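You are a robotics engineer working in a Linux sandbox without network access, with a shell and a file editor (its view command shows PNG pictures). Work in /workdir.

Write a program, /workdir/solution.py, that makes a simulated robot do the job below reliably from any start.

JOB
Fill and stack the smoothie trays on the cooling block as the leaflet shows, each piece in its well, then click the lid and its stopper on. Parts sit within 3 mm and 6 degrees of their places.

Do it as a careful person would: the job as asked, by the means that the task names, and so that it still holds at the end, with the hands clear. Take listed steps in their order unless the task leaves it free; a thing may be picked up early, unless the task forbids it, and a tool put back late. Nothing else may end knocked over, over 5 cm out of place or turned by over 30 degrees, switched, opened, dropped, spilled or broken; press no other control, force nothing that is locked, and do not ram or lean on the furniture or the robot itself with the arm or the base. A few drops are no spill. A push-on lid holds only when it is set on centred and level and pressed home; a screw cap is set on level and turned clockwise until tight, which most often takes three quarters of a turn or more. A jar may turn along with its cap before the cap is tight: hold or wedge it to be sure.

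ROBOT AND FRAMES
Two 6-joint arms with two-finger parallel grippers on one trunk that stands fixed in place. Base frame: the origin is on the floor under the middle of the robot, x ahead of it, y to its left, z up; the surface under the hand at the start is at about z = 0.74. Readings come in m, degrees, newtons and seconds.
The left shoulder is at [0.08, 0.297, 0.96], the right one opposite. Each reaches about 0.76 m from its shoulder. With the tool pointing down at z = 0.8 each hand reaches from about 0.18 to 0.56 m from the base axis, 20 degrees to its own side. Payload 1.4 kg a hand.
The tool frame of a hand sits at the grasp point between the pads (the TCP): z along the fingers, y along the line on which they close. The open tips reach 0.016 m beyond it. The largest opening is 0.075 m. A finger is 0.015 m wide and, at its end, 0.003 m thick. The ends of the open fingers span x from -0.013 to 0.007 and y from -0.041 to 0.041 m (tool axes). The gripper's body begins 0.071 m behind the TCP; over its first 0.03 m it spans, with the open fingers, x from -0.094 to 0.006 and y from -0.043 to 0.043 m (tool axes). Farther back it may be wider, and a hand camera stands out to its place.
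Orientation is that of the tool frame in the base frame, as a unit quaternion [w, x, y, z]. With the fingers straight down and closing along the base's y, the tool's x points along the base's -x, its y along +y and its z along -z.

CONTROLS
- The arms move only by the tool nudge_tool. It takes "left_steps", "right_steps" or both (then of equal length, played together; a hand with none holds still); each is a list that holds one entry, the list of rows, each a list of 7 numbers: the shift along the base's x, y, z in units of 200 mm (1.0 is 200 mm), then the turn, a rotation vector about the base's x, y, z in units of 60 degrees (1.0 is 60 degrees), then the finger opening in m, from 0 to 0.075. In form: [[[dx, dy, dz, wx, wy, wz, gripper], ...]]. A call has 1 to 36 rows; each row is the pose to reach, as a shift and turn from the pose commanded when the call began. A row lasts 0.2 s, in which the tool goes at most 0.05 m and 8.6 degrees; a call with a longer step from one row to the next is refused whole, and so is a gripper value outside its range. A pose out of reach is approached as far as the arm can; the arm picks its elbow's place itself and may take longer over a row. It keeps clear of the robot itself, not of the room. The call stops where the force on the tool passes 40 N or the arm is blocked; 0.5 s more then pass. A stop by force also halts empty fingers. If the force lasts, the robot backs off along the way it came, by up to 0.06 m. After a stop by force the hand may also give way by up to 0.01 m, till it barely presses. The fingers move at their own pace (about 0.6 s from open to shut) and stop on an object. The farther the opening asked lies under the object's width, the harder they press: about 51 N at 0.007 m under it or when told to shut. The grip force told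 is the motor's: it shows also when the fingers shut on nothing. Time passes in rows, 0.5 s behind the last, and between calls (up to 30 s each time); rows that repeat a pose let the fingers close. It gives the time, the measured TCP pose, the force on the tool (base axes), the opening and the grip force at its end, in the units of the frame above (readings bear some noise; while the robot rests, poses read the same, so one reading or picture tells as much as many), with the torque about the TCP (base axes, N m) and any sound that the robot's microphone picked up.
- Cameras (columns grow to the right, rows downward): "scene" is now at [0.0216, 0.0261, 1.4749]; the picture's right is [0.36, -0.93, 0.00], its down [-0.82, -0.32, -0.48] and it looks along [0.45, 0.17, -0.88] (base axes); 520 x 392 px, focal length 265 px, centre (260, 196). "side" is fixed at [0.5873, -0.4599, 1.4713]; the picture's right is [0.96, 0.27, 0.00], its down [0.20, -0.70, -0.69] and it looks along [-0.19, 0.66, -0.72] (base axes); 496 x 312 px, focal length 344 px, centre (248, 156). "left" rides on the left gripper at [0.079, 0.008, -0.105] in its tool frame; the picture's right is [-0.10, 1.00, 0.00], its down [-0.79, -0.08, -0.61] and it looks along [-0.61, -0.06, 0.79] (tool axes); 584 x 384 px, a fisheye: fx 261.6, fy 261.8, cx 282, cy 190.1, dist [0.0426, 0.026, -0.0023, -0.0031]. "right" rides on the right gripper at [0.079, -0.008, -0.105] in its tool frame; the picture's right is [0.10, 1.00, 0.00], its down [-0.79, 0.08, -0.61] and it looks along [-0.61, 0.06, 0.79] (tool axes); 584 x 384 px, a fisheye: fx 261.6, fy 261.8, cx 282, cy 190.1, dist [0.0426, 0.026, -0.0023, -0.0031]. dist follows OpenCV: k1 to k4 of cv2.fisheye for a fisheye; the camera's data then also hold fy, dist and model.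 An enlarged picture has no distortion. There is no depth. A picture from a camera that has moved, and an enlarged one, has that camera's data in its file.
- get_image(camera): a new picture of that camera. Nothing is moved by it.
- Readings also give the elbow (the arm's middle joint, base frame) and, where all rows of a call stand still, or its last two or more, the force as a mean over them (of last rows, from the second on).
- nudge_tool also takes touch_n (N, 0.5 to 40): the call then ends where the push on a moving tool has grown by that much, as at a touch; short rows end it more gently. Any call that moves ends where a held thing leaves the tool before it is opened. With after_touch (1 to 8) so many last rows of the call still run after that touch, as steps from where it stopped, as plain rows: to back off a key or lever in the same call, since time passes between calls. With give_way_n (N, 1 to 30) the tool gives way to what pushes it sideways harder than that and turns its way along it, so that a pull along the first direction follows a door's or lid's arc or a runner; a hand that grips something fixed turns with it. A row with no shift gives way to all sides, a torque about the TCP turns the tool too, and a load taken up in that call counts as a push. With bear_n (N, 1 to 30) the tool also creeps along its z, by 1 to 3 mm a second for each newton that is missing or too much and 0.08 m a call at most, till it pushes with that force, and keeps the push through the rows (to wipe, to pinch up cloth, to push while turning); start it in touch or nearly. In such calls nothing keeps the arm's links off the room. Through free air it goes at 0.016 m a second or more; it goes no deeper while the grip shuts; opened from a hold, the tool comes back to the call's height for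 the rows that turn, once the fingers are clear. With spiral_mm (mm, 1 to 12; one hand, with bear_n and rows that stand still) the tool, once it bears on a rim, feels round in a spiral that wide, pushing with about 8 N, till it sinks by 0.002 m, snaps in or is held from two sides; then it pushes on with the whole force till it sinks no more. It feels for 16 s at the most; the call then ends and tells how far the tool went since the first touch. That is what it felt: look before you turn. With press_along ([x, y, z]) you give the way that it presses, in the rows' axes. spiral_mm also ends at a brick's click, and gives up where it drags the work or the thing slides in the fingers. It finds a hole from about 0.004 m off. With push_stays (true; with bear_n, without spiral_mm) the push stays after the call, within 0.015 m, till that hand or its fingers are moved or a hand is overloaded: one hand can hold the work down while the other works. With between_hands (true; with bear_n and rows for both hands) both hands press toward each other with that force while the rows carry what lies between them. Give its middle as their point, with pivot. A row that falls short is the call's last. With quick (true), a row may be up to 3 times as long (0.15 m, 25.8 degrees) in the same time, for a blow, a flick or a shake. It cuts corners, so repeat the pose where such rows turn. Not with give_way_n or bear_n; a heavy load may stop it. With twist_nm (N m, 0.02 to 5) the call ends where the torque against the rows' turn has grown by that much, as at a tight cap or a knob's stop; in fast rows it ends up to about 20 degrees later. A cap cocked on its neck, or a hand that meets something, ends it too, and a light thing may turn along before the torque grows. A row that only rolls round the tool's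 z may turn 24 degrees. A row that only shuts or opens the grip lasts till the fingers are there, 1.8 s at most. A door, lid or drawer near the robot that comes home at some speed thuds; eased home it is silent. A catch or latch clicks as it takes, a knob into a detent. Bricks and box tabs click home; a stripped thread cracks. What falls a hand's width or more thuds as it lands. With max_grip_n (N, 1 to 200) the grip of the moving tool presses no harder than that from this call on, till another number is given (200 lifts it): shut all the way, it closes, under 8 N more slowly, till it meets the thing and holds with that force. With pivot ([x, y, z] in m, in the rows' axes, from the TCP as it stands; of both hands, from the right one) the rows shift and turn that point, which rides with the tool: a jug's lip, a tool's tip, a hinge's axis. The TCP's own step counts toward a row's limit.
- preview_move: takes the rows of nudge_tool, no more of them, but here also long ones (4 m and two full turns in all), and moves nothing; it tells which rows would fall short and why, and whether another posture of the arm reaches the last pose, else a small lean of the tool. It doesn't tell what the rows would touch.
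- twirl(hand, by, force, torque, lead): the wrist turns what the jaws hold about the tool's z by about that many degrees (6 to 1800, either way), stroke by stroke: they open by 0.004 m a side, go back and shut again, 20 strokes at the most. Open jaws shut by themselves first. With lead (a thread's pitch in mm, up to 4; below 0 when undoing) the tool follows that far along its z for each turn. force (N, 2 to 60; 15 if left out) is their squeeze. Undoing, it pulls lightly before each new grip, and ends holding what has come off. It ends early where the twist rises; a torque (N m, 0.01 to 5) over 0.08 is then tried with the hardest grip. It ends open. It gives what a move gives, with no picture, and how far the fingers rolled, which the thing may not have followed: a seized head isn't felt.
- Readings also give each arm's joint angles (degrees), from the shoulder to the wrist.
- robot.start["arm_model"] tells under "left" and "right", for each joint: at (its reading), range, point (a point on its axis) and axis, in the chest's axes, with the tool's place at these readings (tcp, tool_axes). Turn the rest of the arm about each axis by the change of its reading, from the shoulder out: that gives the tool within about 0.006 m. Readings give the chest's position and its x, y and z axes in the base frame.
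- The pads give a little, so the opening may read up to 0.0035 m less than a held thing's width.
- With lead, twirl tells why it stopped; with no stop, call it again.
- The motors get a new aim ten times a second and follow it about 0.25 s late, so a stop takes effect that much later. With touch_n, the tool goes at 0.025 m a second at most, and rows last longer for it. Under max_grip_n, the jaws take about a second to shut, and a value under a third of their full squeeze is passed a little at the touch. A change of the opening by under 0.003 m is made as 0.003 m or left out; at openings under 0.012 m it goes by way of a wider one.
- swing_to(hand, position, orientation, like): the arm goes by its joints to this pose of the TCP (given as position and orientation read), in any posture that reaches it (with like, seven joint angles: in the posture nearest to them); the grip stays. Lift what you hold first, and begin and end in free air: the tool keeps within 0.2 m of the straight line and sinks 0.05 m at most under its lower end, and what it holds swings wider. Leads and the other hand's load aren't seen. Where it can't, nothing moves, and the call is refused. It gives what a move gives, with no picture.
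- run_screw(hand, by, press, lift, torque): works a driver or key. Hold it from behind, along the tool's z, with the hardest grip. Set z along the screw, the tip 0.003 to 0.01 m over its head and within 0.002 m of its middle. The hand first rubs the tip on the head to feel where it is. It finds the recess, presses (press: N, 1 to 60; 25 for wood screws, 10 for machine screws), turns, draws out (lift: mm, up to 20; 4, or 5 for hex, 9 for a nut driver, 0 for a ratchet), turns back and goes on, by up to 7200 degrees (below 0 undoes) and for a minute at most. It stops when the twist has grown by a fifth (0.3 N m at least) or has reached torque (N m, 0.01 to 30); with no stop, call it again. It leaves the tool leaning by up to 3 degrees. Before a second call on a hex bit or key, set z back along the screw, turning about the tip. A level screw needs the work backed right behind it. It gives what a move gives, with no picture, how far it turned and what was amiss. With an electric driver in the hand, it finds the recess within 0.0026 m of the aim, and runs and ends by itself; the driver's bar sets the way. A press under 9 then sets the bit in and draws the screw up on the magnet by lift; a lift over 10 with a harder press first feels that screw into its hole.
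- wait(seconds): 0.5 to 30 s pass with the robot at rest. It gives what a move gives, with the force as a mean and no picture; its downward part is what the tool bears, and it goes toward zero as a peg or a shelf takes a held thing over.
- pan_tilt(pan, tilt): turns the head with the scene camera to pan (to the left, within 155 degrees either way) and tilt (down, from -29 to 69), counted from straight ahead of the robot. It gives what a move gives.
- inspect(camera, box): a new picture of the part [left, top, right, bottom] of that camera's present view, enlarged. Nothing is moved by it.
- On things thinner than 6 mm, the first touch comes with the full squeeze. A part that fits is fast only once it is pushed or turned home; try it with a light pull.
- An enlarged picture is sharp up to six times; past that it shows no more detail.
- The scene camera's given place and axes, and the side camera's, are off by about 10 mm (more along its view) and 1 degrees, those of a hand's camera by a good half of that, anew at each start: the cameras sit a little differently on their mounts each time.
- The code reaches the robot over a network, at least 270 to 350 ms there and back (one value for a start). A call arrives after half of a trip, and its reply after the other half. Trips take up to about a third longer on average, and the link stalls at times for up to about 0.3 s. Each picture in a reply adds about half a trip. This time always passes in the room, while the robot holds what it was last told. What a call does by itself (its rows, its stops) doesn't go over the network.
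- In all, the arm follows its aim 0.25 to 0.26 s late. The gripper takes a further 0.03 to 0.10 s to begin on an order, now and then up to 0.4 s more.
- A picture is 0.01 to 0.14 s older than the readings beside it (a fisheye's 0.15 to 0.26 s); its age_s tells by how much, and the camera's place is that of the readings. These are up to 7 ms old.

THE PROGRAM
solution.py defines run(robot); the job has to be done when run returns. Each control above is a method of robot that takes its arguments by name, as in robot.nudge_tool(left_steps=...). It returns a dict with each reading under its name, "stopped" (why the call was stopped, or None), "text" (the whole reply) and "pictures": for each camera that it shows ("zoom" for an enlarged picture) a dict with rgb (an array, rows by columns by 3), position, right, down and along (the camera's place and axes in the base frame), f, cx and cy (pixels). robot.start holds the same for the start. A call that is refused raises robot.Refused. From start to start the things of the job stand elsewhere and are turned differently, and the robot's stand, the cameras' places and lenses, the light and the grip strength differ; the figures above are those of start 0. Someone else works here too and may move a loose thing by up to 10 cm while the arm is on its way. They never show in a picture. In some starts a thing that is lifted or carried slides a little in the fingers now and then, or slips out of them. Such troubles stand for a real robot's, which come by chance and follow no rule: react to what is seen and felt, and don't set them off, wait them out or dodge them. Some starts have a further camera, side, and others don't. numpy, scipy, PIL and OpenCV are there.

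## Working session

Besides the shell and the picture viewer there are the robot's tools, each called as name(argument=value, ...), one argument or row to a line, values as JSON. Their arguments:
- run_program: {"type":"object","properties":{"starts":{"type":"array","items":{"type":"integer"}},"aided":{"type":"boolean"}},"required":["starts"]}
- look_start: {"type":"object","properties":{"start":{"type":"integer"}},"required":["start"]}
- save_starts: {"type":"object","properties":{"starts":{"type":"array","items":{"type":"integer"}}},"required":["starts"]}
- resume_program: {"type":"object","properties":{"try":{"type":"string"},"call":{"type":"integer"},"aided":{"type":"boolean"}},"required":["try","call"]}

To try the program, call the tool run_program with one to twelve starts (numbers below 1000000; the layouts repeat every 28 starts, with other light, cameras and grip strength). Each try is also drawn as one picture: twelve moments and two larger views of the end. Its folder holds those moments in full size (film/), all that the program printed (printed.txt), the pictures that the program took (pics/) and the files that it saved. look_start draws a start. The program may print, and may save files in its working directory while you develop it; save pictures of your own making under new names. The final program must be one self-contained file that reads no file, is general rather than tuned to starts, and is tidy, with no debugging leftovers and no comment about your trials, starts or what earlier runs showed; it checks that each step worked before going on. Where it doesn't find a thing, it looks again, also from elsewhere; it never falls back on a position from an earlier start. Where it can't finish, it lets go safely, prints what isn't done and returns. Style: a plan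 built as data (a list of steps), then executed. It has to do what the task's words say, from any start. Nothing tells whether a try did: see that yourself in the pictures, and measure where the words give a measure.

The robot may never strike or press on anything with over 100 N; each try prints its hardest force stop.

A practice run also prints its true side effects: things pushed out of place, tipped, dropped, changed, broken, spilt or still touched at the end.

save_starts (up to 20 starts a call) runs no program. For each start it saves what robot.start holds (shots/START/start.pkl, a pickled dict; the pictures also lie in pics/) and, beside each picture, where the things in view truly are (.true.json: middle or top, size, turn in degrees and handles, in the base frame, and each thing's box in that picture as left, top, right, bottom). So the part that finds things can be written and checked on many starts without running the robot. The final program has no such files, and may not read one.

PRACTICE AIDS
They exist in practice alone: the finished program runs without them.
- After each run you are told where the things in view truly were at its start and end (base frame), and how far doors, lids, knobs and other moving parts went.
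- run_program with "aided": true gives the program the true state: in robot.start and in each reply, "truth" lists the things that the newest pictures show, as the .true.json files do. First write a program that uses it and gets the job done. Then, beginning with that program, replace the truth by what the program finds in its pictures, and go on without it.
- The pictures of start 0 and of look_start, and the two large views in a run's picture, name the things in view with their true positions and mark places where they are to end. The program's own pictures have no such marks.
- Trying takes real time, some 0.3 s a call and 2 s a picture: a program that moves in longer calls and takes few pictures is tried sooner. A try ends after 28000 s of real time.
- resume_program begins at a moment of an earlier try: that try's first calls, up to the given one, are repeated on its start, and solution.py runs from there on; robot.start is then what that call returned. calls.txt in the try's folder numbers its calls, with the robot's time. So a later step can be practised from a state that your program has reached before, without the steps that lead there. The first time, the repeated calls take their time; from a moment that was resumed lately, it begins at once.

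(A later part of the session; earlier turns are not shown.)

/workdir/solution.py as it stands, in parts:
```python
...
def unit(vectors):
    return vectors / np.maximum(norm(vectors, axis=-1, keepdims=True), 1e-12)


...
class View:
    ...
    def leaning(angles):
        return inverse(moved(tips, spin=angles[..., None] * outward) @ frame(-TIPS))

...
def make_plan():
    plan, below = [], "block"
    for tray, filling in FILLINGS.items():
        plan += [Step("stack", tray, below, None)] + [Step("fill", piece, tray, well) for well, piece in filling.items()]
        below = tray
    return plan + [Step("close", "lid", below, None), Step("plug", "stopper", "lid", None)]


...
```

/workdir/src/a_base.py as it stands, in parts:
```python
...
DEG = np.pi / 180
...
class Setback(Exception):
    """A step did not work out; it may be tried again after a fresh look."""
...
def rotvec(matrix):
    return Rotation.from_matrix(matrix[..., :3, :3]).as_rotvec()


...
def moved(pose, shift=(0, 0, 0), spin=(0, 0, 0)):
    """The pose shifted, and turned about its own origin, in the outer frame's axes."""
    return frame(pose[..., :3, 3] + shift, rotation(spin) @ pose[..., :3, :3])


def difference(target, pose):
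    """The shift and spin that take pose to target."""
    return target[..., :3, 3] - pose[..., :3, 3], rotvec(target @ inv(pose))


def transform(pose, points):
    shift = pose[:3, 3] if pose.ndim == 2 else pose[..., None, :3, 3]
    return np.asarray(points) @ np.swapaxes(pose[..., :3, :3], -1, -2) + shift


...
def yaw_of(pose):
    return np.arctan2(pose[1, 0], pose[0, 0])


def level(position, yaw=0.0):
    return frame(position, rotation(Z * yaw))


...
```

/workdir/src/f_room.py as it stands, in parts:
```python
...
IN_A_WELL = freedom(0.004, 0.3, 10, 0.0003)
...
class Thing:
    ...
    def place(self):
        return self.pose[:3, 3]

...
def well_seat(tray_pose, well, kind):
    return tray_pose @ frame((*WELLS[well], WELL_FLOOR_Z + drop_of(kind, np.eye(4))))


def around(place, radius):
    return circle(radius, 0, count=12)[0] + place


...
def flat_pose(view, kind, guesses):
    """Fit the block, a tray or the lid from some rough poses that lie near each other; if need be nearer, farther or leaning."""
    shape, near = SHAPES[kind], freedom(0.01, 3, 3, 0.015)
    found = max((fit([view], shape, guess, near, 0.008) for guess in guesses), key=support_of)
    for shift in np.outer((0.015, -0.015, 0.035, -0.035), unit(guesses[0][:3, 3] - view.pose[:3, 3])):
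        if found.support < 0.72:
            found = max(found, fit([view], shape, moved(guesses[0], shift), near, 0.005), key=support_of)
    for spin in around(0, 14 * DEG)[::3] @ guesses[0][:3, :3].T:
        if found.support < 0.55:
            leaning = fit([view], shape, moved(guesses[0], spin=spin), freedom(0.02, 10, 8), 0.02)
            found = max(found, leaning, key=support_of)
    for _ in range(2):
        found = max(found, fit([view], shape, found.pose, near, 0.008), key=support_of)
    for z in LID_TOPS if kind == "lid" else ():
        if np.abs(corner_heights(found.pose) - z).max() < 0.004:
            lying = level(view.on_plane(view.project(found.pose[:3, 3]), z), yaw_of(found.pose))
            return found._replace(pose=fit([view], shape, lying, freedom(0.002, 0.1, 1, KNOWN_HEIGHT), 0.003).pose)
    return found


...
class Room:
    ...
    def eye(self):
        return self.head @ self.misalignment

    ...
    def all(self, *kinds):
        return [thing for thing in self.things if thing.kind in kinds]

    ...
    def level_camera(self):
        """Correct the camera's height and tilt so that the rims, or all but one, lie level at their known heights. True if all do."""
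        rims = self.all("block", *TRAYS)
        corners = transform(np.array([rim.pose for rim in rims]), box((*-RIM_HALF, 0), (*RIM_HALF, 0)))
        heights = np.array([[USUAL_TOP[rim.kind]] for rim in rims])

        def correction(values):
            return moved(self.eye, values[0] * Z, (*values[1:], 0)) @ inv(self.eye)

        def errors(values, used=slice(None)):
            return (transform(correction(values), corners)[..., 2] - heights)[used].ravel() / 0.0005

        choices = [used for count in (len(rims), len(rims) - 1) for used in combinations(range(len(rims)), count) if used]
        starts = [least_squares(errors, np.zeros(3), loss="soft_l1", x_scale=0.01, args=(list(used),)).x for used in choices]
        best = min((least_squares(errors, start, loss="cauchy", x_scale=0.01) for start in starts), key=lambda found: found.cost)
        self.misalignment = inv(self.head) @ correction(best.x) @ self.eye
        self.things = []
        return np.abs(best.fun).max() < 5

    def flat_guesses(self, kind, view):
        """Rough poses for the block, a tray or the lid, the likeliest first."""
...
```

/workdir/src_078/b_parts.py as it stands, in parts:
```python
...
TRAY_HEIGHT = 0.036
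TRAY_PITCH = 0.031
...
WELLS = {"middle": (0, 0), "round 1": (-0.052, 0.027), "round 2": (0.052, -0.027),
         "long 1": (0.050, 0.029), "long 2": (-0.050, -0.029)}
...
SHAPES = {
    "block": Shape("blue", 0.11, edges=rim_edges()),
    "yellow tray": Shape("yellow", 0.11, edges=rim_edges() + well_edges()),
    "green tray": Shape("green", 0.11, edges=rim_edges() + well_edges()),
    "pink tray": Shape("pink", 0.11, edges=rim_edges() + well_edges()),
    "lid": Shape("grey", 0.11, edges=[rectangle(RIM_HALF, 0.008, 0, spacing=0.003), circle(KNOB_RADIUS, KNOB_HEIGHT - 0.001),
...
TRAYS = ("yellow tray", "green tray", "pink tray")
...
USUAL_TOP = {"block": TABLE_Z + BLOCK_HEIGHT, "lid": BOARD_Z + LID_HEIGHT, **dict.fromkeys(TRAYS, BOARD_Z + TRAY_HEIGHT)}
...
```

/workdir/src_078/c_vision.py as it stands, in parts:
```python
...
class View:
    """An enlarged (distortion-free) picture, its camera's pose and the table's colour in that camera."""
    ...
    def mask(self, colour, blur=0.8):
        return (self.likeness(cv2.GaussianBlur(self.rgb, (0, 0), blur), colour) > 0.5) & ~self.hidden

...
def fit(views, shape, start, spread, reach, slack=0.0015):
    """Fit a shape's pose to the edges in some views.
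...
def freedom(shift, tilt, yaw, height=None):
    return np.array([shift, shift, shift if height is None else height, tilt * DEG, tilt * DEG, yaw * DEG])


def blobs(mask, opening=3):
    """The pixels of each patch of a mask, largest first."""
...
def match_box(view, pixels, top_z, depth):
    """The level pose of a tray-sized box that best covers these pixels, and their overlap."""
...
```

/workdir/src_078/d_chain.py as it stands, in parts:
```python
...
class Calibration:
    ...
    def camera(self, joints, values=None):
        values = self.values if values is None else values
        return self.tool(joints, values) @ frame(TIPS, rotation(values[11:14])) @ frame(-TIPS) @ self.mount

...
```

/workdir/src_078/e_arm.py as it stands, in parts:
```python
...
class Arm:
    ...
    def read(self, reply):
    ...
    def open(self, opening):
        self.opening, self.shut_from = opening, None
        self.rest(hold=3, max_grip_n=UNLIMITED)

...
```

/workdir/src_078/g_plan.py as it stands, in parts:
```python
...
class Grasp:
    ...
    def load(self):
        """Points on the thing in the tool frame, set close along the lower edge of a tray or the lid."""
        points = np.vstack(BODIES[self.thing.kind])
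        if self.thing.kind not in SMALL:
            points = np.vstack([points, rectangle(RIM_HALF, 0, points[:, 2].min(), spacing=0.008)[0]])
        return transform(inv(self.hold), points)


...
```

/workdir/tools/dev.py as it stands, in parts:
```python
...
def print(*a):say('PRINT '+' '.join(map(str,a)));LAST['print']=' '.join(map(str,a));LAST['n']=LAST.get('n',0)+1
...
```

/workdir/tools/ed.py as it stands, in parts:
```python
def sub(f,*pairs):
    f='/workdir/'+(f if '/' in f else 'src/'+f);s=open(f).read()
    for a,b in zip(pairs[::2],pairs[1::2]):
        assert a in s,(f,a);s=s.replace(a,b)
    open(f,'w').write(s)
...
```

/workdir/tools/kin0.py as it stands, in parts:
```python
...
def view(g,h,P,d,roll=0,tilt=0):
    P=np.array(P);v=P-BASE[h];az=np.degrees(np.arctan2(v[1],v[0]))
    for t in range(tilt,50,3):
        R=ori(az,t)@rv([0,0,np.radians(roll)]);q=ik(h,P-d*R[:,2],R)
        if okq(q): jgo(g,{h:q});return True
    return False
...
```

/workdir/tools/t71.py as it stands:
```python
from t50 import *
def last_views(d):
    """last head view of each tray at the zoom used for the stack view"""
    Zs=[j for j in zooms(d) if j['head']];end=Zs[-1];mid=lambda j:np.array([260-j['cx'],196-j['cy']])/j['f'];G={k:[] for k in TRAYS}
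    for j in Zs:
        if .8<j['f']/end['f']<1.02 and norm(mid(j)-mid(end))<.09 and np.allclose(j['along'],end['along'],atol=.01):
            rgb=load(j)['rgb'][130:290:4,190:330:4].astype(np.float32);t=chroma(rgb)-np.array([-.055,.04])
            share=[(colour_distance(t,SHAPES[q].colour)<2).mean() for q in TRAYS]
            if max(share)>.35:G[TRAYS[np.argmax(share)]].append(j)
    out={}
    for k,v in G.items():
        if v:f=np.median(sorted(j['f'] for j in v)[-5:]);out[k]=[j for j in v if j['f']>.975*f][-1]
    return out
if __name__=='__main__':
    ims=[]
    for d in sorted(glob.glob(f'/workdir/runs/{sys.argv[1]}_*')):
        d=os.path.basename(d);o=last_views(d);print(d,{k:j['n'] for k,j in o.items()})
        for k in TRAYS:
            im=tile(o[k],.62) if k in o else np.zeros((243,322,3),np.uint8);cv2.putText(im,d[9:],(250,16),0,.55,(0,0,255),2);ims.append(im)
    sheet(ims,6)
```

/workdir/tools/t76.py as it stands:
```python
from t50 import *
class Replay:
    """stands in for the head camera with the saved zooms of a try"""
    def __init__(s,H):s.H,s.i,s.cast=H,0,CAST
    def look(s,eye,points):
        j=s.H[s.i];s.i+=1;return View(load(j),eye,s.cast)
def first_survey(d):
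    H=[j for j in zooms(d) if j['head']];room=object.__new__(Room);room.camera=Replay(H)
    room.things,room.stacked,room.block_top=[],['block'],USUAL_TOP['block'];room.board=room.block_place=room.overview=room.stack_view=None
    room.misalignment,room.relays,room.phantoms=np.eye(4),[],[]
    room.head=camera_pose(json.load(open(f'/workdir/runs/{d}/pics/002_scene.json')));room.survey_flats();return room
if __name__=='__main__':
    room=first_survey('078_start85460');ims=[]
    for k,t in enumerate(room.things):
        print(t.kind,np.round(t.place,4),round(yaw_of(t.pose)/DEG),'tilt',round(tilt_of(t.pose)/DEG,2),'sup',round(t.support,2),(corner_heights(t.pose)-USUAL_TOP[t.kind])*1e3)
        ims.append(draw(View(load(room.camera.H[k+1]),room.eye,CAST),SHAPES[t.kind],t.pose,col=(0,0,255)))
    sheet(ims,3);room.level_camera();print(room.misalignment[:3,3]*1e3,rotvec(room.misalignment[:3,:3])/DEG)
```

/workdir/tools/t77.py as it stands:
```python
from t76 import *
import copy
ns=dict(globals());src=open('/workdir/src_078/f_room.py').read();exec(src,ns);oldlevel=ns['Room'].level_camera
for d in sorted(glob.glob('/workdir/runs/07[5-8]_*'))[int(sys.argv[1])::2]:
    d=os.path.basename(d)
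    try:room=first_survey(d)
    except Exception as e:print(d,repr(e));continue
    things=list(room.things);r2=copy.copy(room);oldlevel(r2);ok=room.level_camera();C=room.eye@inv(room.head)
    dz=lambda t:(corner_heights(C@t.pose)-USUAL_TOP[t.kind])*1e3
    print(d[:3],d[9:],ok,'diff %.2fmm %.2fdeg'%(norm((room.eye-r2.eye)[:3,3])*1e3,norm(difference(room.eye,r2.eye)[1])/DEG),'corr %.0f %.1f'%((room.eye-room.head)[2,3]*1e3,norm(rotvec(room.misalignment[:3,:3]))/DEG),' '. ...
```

```bash
cd /workdir; cat > tools/t79.py <<'E'
from t76 import *
ns=dict(globals());src=open('/workdir/src_078/f_room.py').read();exec(src,ns);oldpose=ns['flat_pose']
d='078_start85460';room=first_survey(d);print([(t.kind,round(t.support,2),round((t.place[2]-USUAL_TOP[t.kind])*1e3,1)) for t in room.things])
H=room.camera.H;eye=room.eye;room.things=[];rng=np.random.default_rng(int(sys.argv[1]))
for i in range(14):
    e=moved(eye,rng.normal(size=3)*.004*(i>0),rng.normal(size=3)*.3*DEG*(i>0));v=View(load(H[0]),e,room.camera.cast);g=room.flat_guesses('block',v);c=View(load(H[5]),e,room.camera.cast)
    print(i,len(g),'guess %.1f'%((g[0][2,3]-.77)*1e3),[' %5.1f/%.2f'%((r.pose[2,3]-.77)*1e3,r.support) for r in (oldpose(c,'block',g[:1]),flat_pose(c,'block',g[:1]))],flush=True)
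E
(timeout 200 tools/r tools/t79.py 0 > /tmp/o0 2>&1 & timeout 200 tools/r tools/t79.py 1 > /tmp/o1 2>&1; wait); cat /tmp/o0 /tmp/o1
tools/r <<'E'
from t71 import *
from t76 import first_survey
d='078_start86861';room=first_survey(d);room.level_camera();j=last_views(d)['green tray'];v=View(load(j),room.eye,room.camera.cast)
px=blobs(v.mask(SHAPES['green tray'].colour))[0];z=USUAL_TOP['block']+2*TRAY_PITCH
t=flat_pose(v,'green tray',[match_box(v,px,z,TRAY_HEIGHT)[0]]);print(j['n'],t.support,t.pose[:3,3])
for w in WELLS:
    k='nut' if w.startswith('long') else 'apricot' if w=='middle' else 'banana';s=well_seat(t.pose,w,k);f=fit([v],SHAPES[k],s,IN_A_WELL,.005);print(w,k,round(f.support,2),(f.pose-s)[:2,3]*1e3,s[:2,3])
E
```

```text
[('yellow tray', 0.87, np.float64(-20.7)), ('green tray', 0.87, np.float64(-18.2)), ('pink tray', 0.82, np.float64(-19.2)), ('lid', 0.94, np.float64(-12.9)), ('block', 0.6, np.float64(32.4))]
0 1 guess -3.3 ['  32.4/0.60', '  32.4/0.60']
1 2 guess -10.3 [' -17.2/0.92', ' -17.2/0.92']
2 1 guess -11.2 [' -19.1/0.92', ' -19.1/0.92']
3 1 guess -8.0 [' -13.3/0.92', ' -13.3/0.92']
4 2 guess -10.3 [' -17.6/0.92', ' -17.6/0.92']
5 1 guess -9.7 [' -16.1/0.92', ' -16.1/0.92']
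6 1 guess -5.4 ['  -8.0/0.92', '  -8.0/0.92']
7 1 guess -11.3 [' -17.9/0.92', ' -17.9/0.92']
8 1 guess -8.9 [' -14.5/0.92', ' -14.5/0.92']
9 1 guess -6.5 [' -10.1/0.92', ' -10.1/0.92']
10 1 guess -6.7 ['  -9.3/0.92', '  -9.3/0.92']
11 1 guess -8.9 [' -14.1/0.92', ' -14.1/0.92']
12 1 guess -5.8 ['  -7.1/0.92', '  -7.1/0.92']
13 2 guess -8.5 [' -13.8/0.92', ' -13.8/0.92']
[('yellow tray', 0.87, np.float64(-20.7)), ('green tray', 0.87, np.float64(-18.2)), ('pink tray', 0.82, np.float64(-19.2)), ('lid', 0.94, np.float64(-12.9)), ('block', 0.6, np.float64(32.4))]
0 1 guess -3.3 ['  32.4/0.60', '  32.4/0.60']
1 1 guess -8.4 [' -13.7/0.92', ' -13.7/0.92']
2 1 guess -9.9 [' -16.9/0.92', ' -16.9/0.92']
3 1 guess -11.5 [' -18.5/0.92', ' -18.5/0.92']
4 1 guess -10.2 [' -16.7/0.92', ' -16.7/0.92']
5 1 guess -10.3 [' -17.1/0.92', ' -17.1/0.92']
6 1 guess -7.1 [' -11.4/0.92', ' -11.4/0.92']
7 1 guess -9.8 [' -15.7/0.92', ' -15.7/0.92']
8 1 guess -9.9 [' -16.2/0.92', ' -16.2/0.92']
9 1 guess -5.8 ['  -8.4/0.92', '  -8.4/0.92']
10 1 guess -11.7 [' -20.3/0.92', ' -20.3/0.92']
11 1 guess -13.8 [' -24.5/0.92', ' -24.5/0.92']
12 1 guess -8.5 [' -12.8/0.92', ' -12.8/0.92']
13 1 guess -5.4 ['  -7.9/0.92', '  -7.9/0.92']
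859 0.7322968913082202 [0.51 0.29 0.83]
middle apricot 0.66 [-0.73  0.15] [0.51 0.29]
round 1 banana 0.74 [-1.23  0.75] [0.46 0.32]
round 2 banana 0.77 [-1.15 -0.26] [0.56 0.26]
long 1 nut 0.68 [-1.45  0.75] [0.56 0.32]
long 2 nut 0.67 [-1.27 -0.29] [0.46 0.26]
```

```bash
cd /workdir; tools/r <<'E'
from t76 import *
d='078_start85460';room=first_survey(d);H=room.camera.H;e=room.eye;room.things=[]
v=View(load(H[0]),e,room.camera.cast);g=room.flat_guesses('block',v)[0];c=View(load(H[5]),e,room.camera.cast);S=SHAPES['block'];near=freedom(.01,3,3,.015)
good=fit([c],S,level((.503,.137,.753),151*DEG),near,.008);print(good.support,good.pose[:3,3]*1e3,[x*k for x,k in zip(difference(g,good.pose),(1e3,1/DEG))])
for r in (.003,.005,.008):
  for reach in (.005,.008):
    print(r,reach,['%.2f'%fit([c],S,moved(g,s),near,reach).support for s in around(0,r)[::3]],['%.2f'%fit([c],S,moved(level(g[:3,3],yaw_of(g)),s),near,reach).support for s in around(0,r)[::3]])
E
```

```text
0.9196989102189856 [500.09 134.74 754.7 ] [array([-19.63,  -5.45,  12.04]), array([0.79, 0.34, 0.19])]
0.003 0.005 ['0.49', '0.47', '0.45', '0.45'] ['0.49', '0.47', '0.45', '0.45']
0.003 0.008 ['0.60', '0.72', '0.45', '0.50'] ['0.59', '0.72', '0.45', '0.51']
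0.005 0.005 ['0.54', '0.49', '0.37', '0.38'] ['0.54', '0.47', '0.45', '0.38']
0.005 0.008 ['0.92', '0.68', '0.45', '0.58'] ['0.92', '0.68', '0.45', '0.52']
0.008 0.005 ['0.65', '0.68', '0.32', '0.27'] ['0.67', '0.68', '0.33', '0.27']
0.008 0.008 ['0.92', '0.68', '0.36', '0.52'] ['0.92', '0.68', '0.37', '0.53']
```

```bash
cd /workdir; tools/r <<'E'
from ed import *
sub('f_room.py','''    for shift in np.outer((0.015, -0.015, 0.035, -0.035), unit(guesses[0][:3, 3] - view.pose[:3, 3])):
        if found.support < 0.72:
            found = max(found, fit([view], shape, moved(guesses[0], shift), near, 0.005), key=support_of)
''','''    for shift in around(0, 0.01)[::3]:
        if found.support < 0.72:
            found = max(found, fit([view], shape, moved(guesses[0], shift), near, 0.008), key=support_of)
''','; if need be nearer, farther or leaning.',', shifted or leaning if need be.')
E
tools/r tools/t79.py 0 | head -3; cp /tmp/o0 /tmp/x0; (timeout 280 tools/r tools/t77.py 0 > /tmp/o0 2>&1 & timeout 280 tools/r tools/t77.py 1 > /tmp/o1 2>&1; wait); cat /tmp/o0 /tmp/o1 | grep -v "True diff 0.00mm 0.00deg"; cat /tmp/o0 /tmp/o1 | wc -l; tools/r tools/lint.py; tools/r tools/build.py; diff solution.py solution_078.py
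```

```text
[('yellow tray', 0.87, np.float64(-20.7)), ('green tray', 0.87, np.float64(-18.2)), ('pink tray', 0.82, np.float64(-19.2)), ('lid', 0.94, np.float64(-12.9)), ('block', 0.92, np.float64(-15.2))]
0 1 guess -3.3 ['  32.4/0.60', ' -15.2/0.92']
1 2 guess -10.3 [' -17.2/0.92', ' -17.2/0.92']
076 65846 False diff 0.00mm 0.00deg corr 25 0.5 y 0.84 -10.0 g 0.87 -0.7 p 0.86 -0.3 l 0.94 -1.8 b 0.89 0.3
077 68648 False diff 0.00mm 0.00deg corr -3 1.1 y 0.85 -10.8 g 0.83 0.5 p 0.83 -0.3 l 0.94 -1.2 b 0.88 -0.6
078 78455 False diff 0.00mm 0.00deg corr -4 0.5 y 0.88 -11.1 g 0.87 -0.6 p 0.84 0.2 l 0.93 -2.8 b 0.94 0.3
075 39227 False diff 0.00mm 0.00deg corr 14 1.0 y 0.73 -10.0 g 0.85 -1.8 p 0.85 0.7 l 0.93 -2.9 b 0.92 0.6
077 78455 False diff 0.00mm 0.00deg corr -4 0.5 y 0.87 -11.2 g 0.84 -0.4 p 0.84 0.2 l 0.94 -2.8 b 0.94 0.3
47
undefined top self
unused {'SIDE'}
10c10
< from itertools import combinations, product
---
> from itertools import product
1065c1065
<     """Fit the block, a tray or the lid from some rough poses that lie near each other, shifted or leaning if need be."""
---
>     """Fit the block, a tray or the lid from some rough poses that lie near each other, leaning if need be."""
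1068,1070d1067
<     for shift in around(0, 0.01)[::3]:
<         if found.support < 0.72:
<             found = max(found, fit([view], shape, moved(guesses[0], shift), near, 0.008), key=support_of)
1170c1167
<         """Correct the camera's height and tilt so that the rims, or all but one, lie level at their known heights. True if all do."""
---
>         """Correct the camera's height and tilt so that the rims lie level at their known heights."""
1178,1179c1175,1176
<         def errors(values, used=slice(None)):
<             return (transform(correction(values), corners)[..., 2] - heights)[used].ravel() / 0.0005
---
>         def errors(values):
>             return (transform(correction(values), corners)[..., 2] - heights).ravel() / 0.0005
1181,1184c1178,1181
<         choices = [used for count in (len(rims), len(rims) - 1) for used in combinations(range(len(rims)), count) if used]
<         starts = [least_squares(errors, np.zeros(3), loss="soft_l1", x_scale=0.01, args=(list(used),)).x for used in choices]
<         best = min((least_squares(errors, start, loss="cauchy", x_scale=0.01) for start in starts), key=lambda found: found.cost)
<         self.misalignment = inv(self.head) @ correction(best.x) @ self.eye
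---
>         values = np.zeros(3)
>         for loss in ("soft_l1", "cauchy"):
>             values = least_squares(errors, values, loss=loss, x_scale=0.01).x
>         self.misalignment = inv(self.head) @ correction(values) @ self.eye
1186d1182
<         return np.abs(best.fun).max() < 5
1673,1676c1669,1670
<         for _ in range(3):
<             self.room.survey_flats()
<             if self.room.level_camera():
<                 break
---
>         self.room.survey_flats()
>         self.room.level_camera()
Traceback (most recent call last):
  File "/workdir/tools/t79.py", line 7, in <module>
    print(i,len(g),'guess %.1f'%((g[0][2,3]-.77)*1e3),[' %5.1f/%.2f'%((r.pose[2,3]-.77)*1e3,r.support) for r in (oldpose(c,'block',g[:1]),flat_pose(c,'block',g[:1]))],flush=True)
    ~~~~~^^^^^^^^^^^^^^^^^^^^^^^^^^^^^^^^^^^^^^^^^^^^^^^^^^^^^^^^^^^^^^^^^^^^^^^^^^^^^^^^^^^^^^^^^^^^^^^^^^^^^^^^^^^^^^^^^^^^^^^^^^^^^^^^^^^^^^^^^^^^^^^^^^^^^^^^^^^^^^^^^^^^^^^^^
BrokenPipeError: [Errno 32] Broken pipe
Exception ignored on flushing sys.stdout:
BrokenPipeError: [Errno 32] Broken pipe
```

```bash
cd /workdir; tail -62 src/y_steps.py; tools/r <<'E'
from ed import *
sub('f_room.py','''        rims = self.all("block", *TRAYS)
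''','''        rims = self.all("block", *TRAYS)
        if not rims:
            raise Setback("neither the block nor a tray is in sight")
''','''        def errors(values, used=slice(None)):
            return (transform(correction(values), corners)[..., 2] - heights)[used].ravel() / 0.0005

        choices = [used for count in (len(rims), len(rims) - 1) for used in combinations(range(len(rims)), count) if used]
        starts = [least_squares(errors, np.zeros(3), loss="soft_l1", x_scale=0.01, args=(list(used),)).x for used in choices]
        best = min((least_squares(errors, start, loss="cauchy", x_scale=0.01) for start in starts), key=lambda found: found.cost)
''','''        def errors_mm(values, used):
            return 1000 * (transform(correction(values), corners)[used, :, 2] - heights[used]).ravel()

        def solve(start, loss, used):
            return least_squares(errors_mm, start, loss=loss, f_scale=0.5, x_scale=0.01, args=(list(used),))

        everything = range(len(rims))
        choices = [everything, *filter(None, combinations(everything, len(rims) - 1))]
        starts = [solve(np.zeros(3), "soft_l1", used).x for used in choices]
        best = min((solve(start, "cauchy", everything) for start in starts), key=lambda found: found.cost)
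''','np.abs(best.fun).max() < 5','np.abs(best.fun).max() < 2.5')
E
(timeout 280 tools/r tools/t77.py 0 > /tmp/o0 2>&1 & timeout 280 tools/r tools/t77.py 1 > /tmp/o1 2>&1; wait); cat /tmp/o0 /tmp/o1 | grep -v "True diff 0.00mm 0.00deg"| cut -c1-70; cat /tmp/o0 /tmp/o1 | wc -l
tools/r <<'E'
import t76
from t76 import *
import lib
ns=dict(globals());exec(open('/workdir/src_078/f_room.py').read(),ns);keep=lib.flat_pose;lib.flat_pose=ns['flat_pose']
room=first_survey('078_start85460');print([(t.kind,round(t.support,2)) for t in room.things]);things=room.things
print(room.level_camera(),(room.eye-room.head)[2,3]*1e3,norm(rotvec(room.misalignment[:3,:3]))/DEG)
room.misalignment=np.eye(4);room.things=things[:1];print(room.level_camera(),(room.eye-room.head)[2,3]*1e3)
E
tools/r tools/lint.py; tools/r tools/build.py
```

```text
# ---------------------------------------------------------------- the plan

# What the leaflet shows in each tray's wells, from the bottom tray up.
FILLINGS = {
    "yellow tray": {"long 1": "date", "long 2": "date", "middle": "banana", "round 1": "banana", "round 2": "banana"},
    "green tray": {"long 1": "nut", "long 2": "nut", "middle": "apricot", "round 1": "banana", "round 2": "banana"},
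    "pink tray": {"long 1": "date", "long 2": "date", "middle": "banana", "round 1": "apricot", "round 2": "apricot"},
}
TRIES = 18


def make_plan():
    plan, below = [], "block"
    for tray, filling in FILLINGS.items():
        plan += [Step("stack", tray, below, None)] + [Step("fill", piece, tray, well) for well, piece in filling.items()]
        below = tray
    return plan + [Step("close", "lid", below, None), Step("plug", "stopper", "lid", None)]


def describe(step):
    return f"{step.part} in the {step.onto} ({step.well})" if step.well else f"{step.part} on the {step.onto}"


def carry_out(worker, plan):
    """Work through the plan, looking before every try at what is done. Returns the steps that are left."""
    todo, tries = plan, Counter()
    while todo and tries[todo[0]] <= TRIES:
        try:
            worker.recover()
            if not worker.ready:
                worker.get_ready()
            worker.survey()
            if not worker.held:
                todo = [step for step in plan if not worker.is_done(step, step not in todo)]
            if todo and not tries[todo[0]]:
                worker.start_afresh()
            if todo and tries[todo[0]] < TRIES:
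                worker.attempt(plan, todo)
        except (Setback, ValueError, worker.robot.Refused) as setback:
            print(f"{describe(todo[0])}: {setback}")
        tries.update(todo[:1])
    return todo


def run(robot):
    worker = Worker(robot)
    left = [describe(step) for step in carry_out(worker, make_plan())] + ["a level stack"] * worker.room.askew
    worker.leave()
    print("Not done: " + "; ".join(left) if left else "All steps are done.")
076 65846 False diff 0.00mm 0.00deg corr 25 0.5 y 0.84 -10.0 g 0.87 -0
077 68648 False diff 0.00mm 0.00deg corr -3 1.1 y 0.85 -10.8 g 0.83 0.
078 78455 False diff 0.00mm 0.00deg corr -4 0.5 y 0.88 -11.1 g 0.87 -0
075 39227 False diff 0.00mm 0.00deg corr 14 1.0 y 0.73 -10.0 g 0.85 -1
077 78455 False diff 0.00mm 0.00deg corr -4 0.5 y 0.87 -11.2 g 0.84 -0
47
[('yellow tray', 0.87), ('green tray', 0.87), ('pink tray', 0.82), ('lid', 0.94), ('block', 0.6)]
False 10.992452713557421 0.8007305342117097
True 9.831591458457023
undefined top self
unused {'SIDE'}
```

```bash
cd /workdir; cp solution.py solution_079.py; cp -r src src_079; python3 -c "import solution; print(len(solution.make_plan()))"; rm -rf __pycache__
```

```text
20
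```

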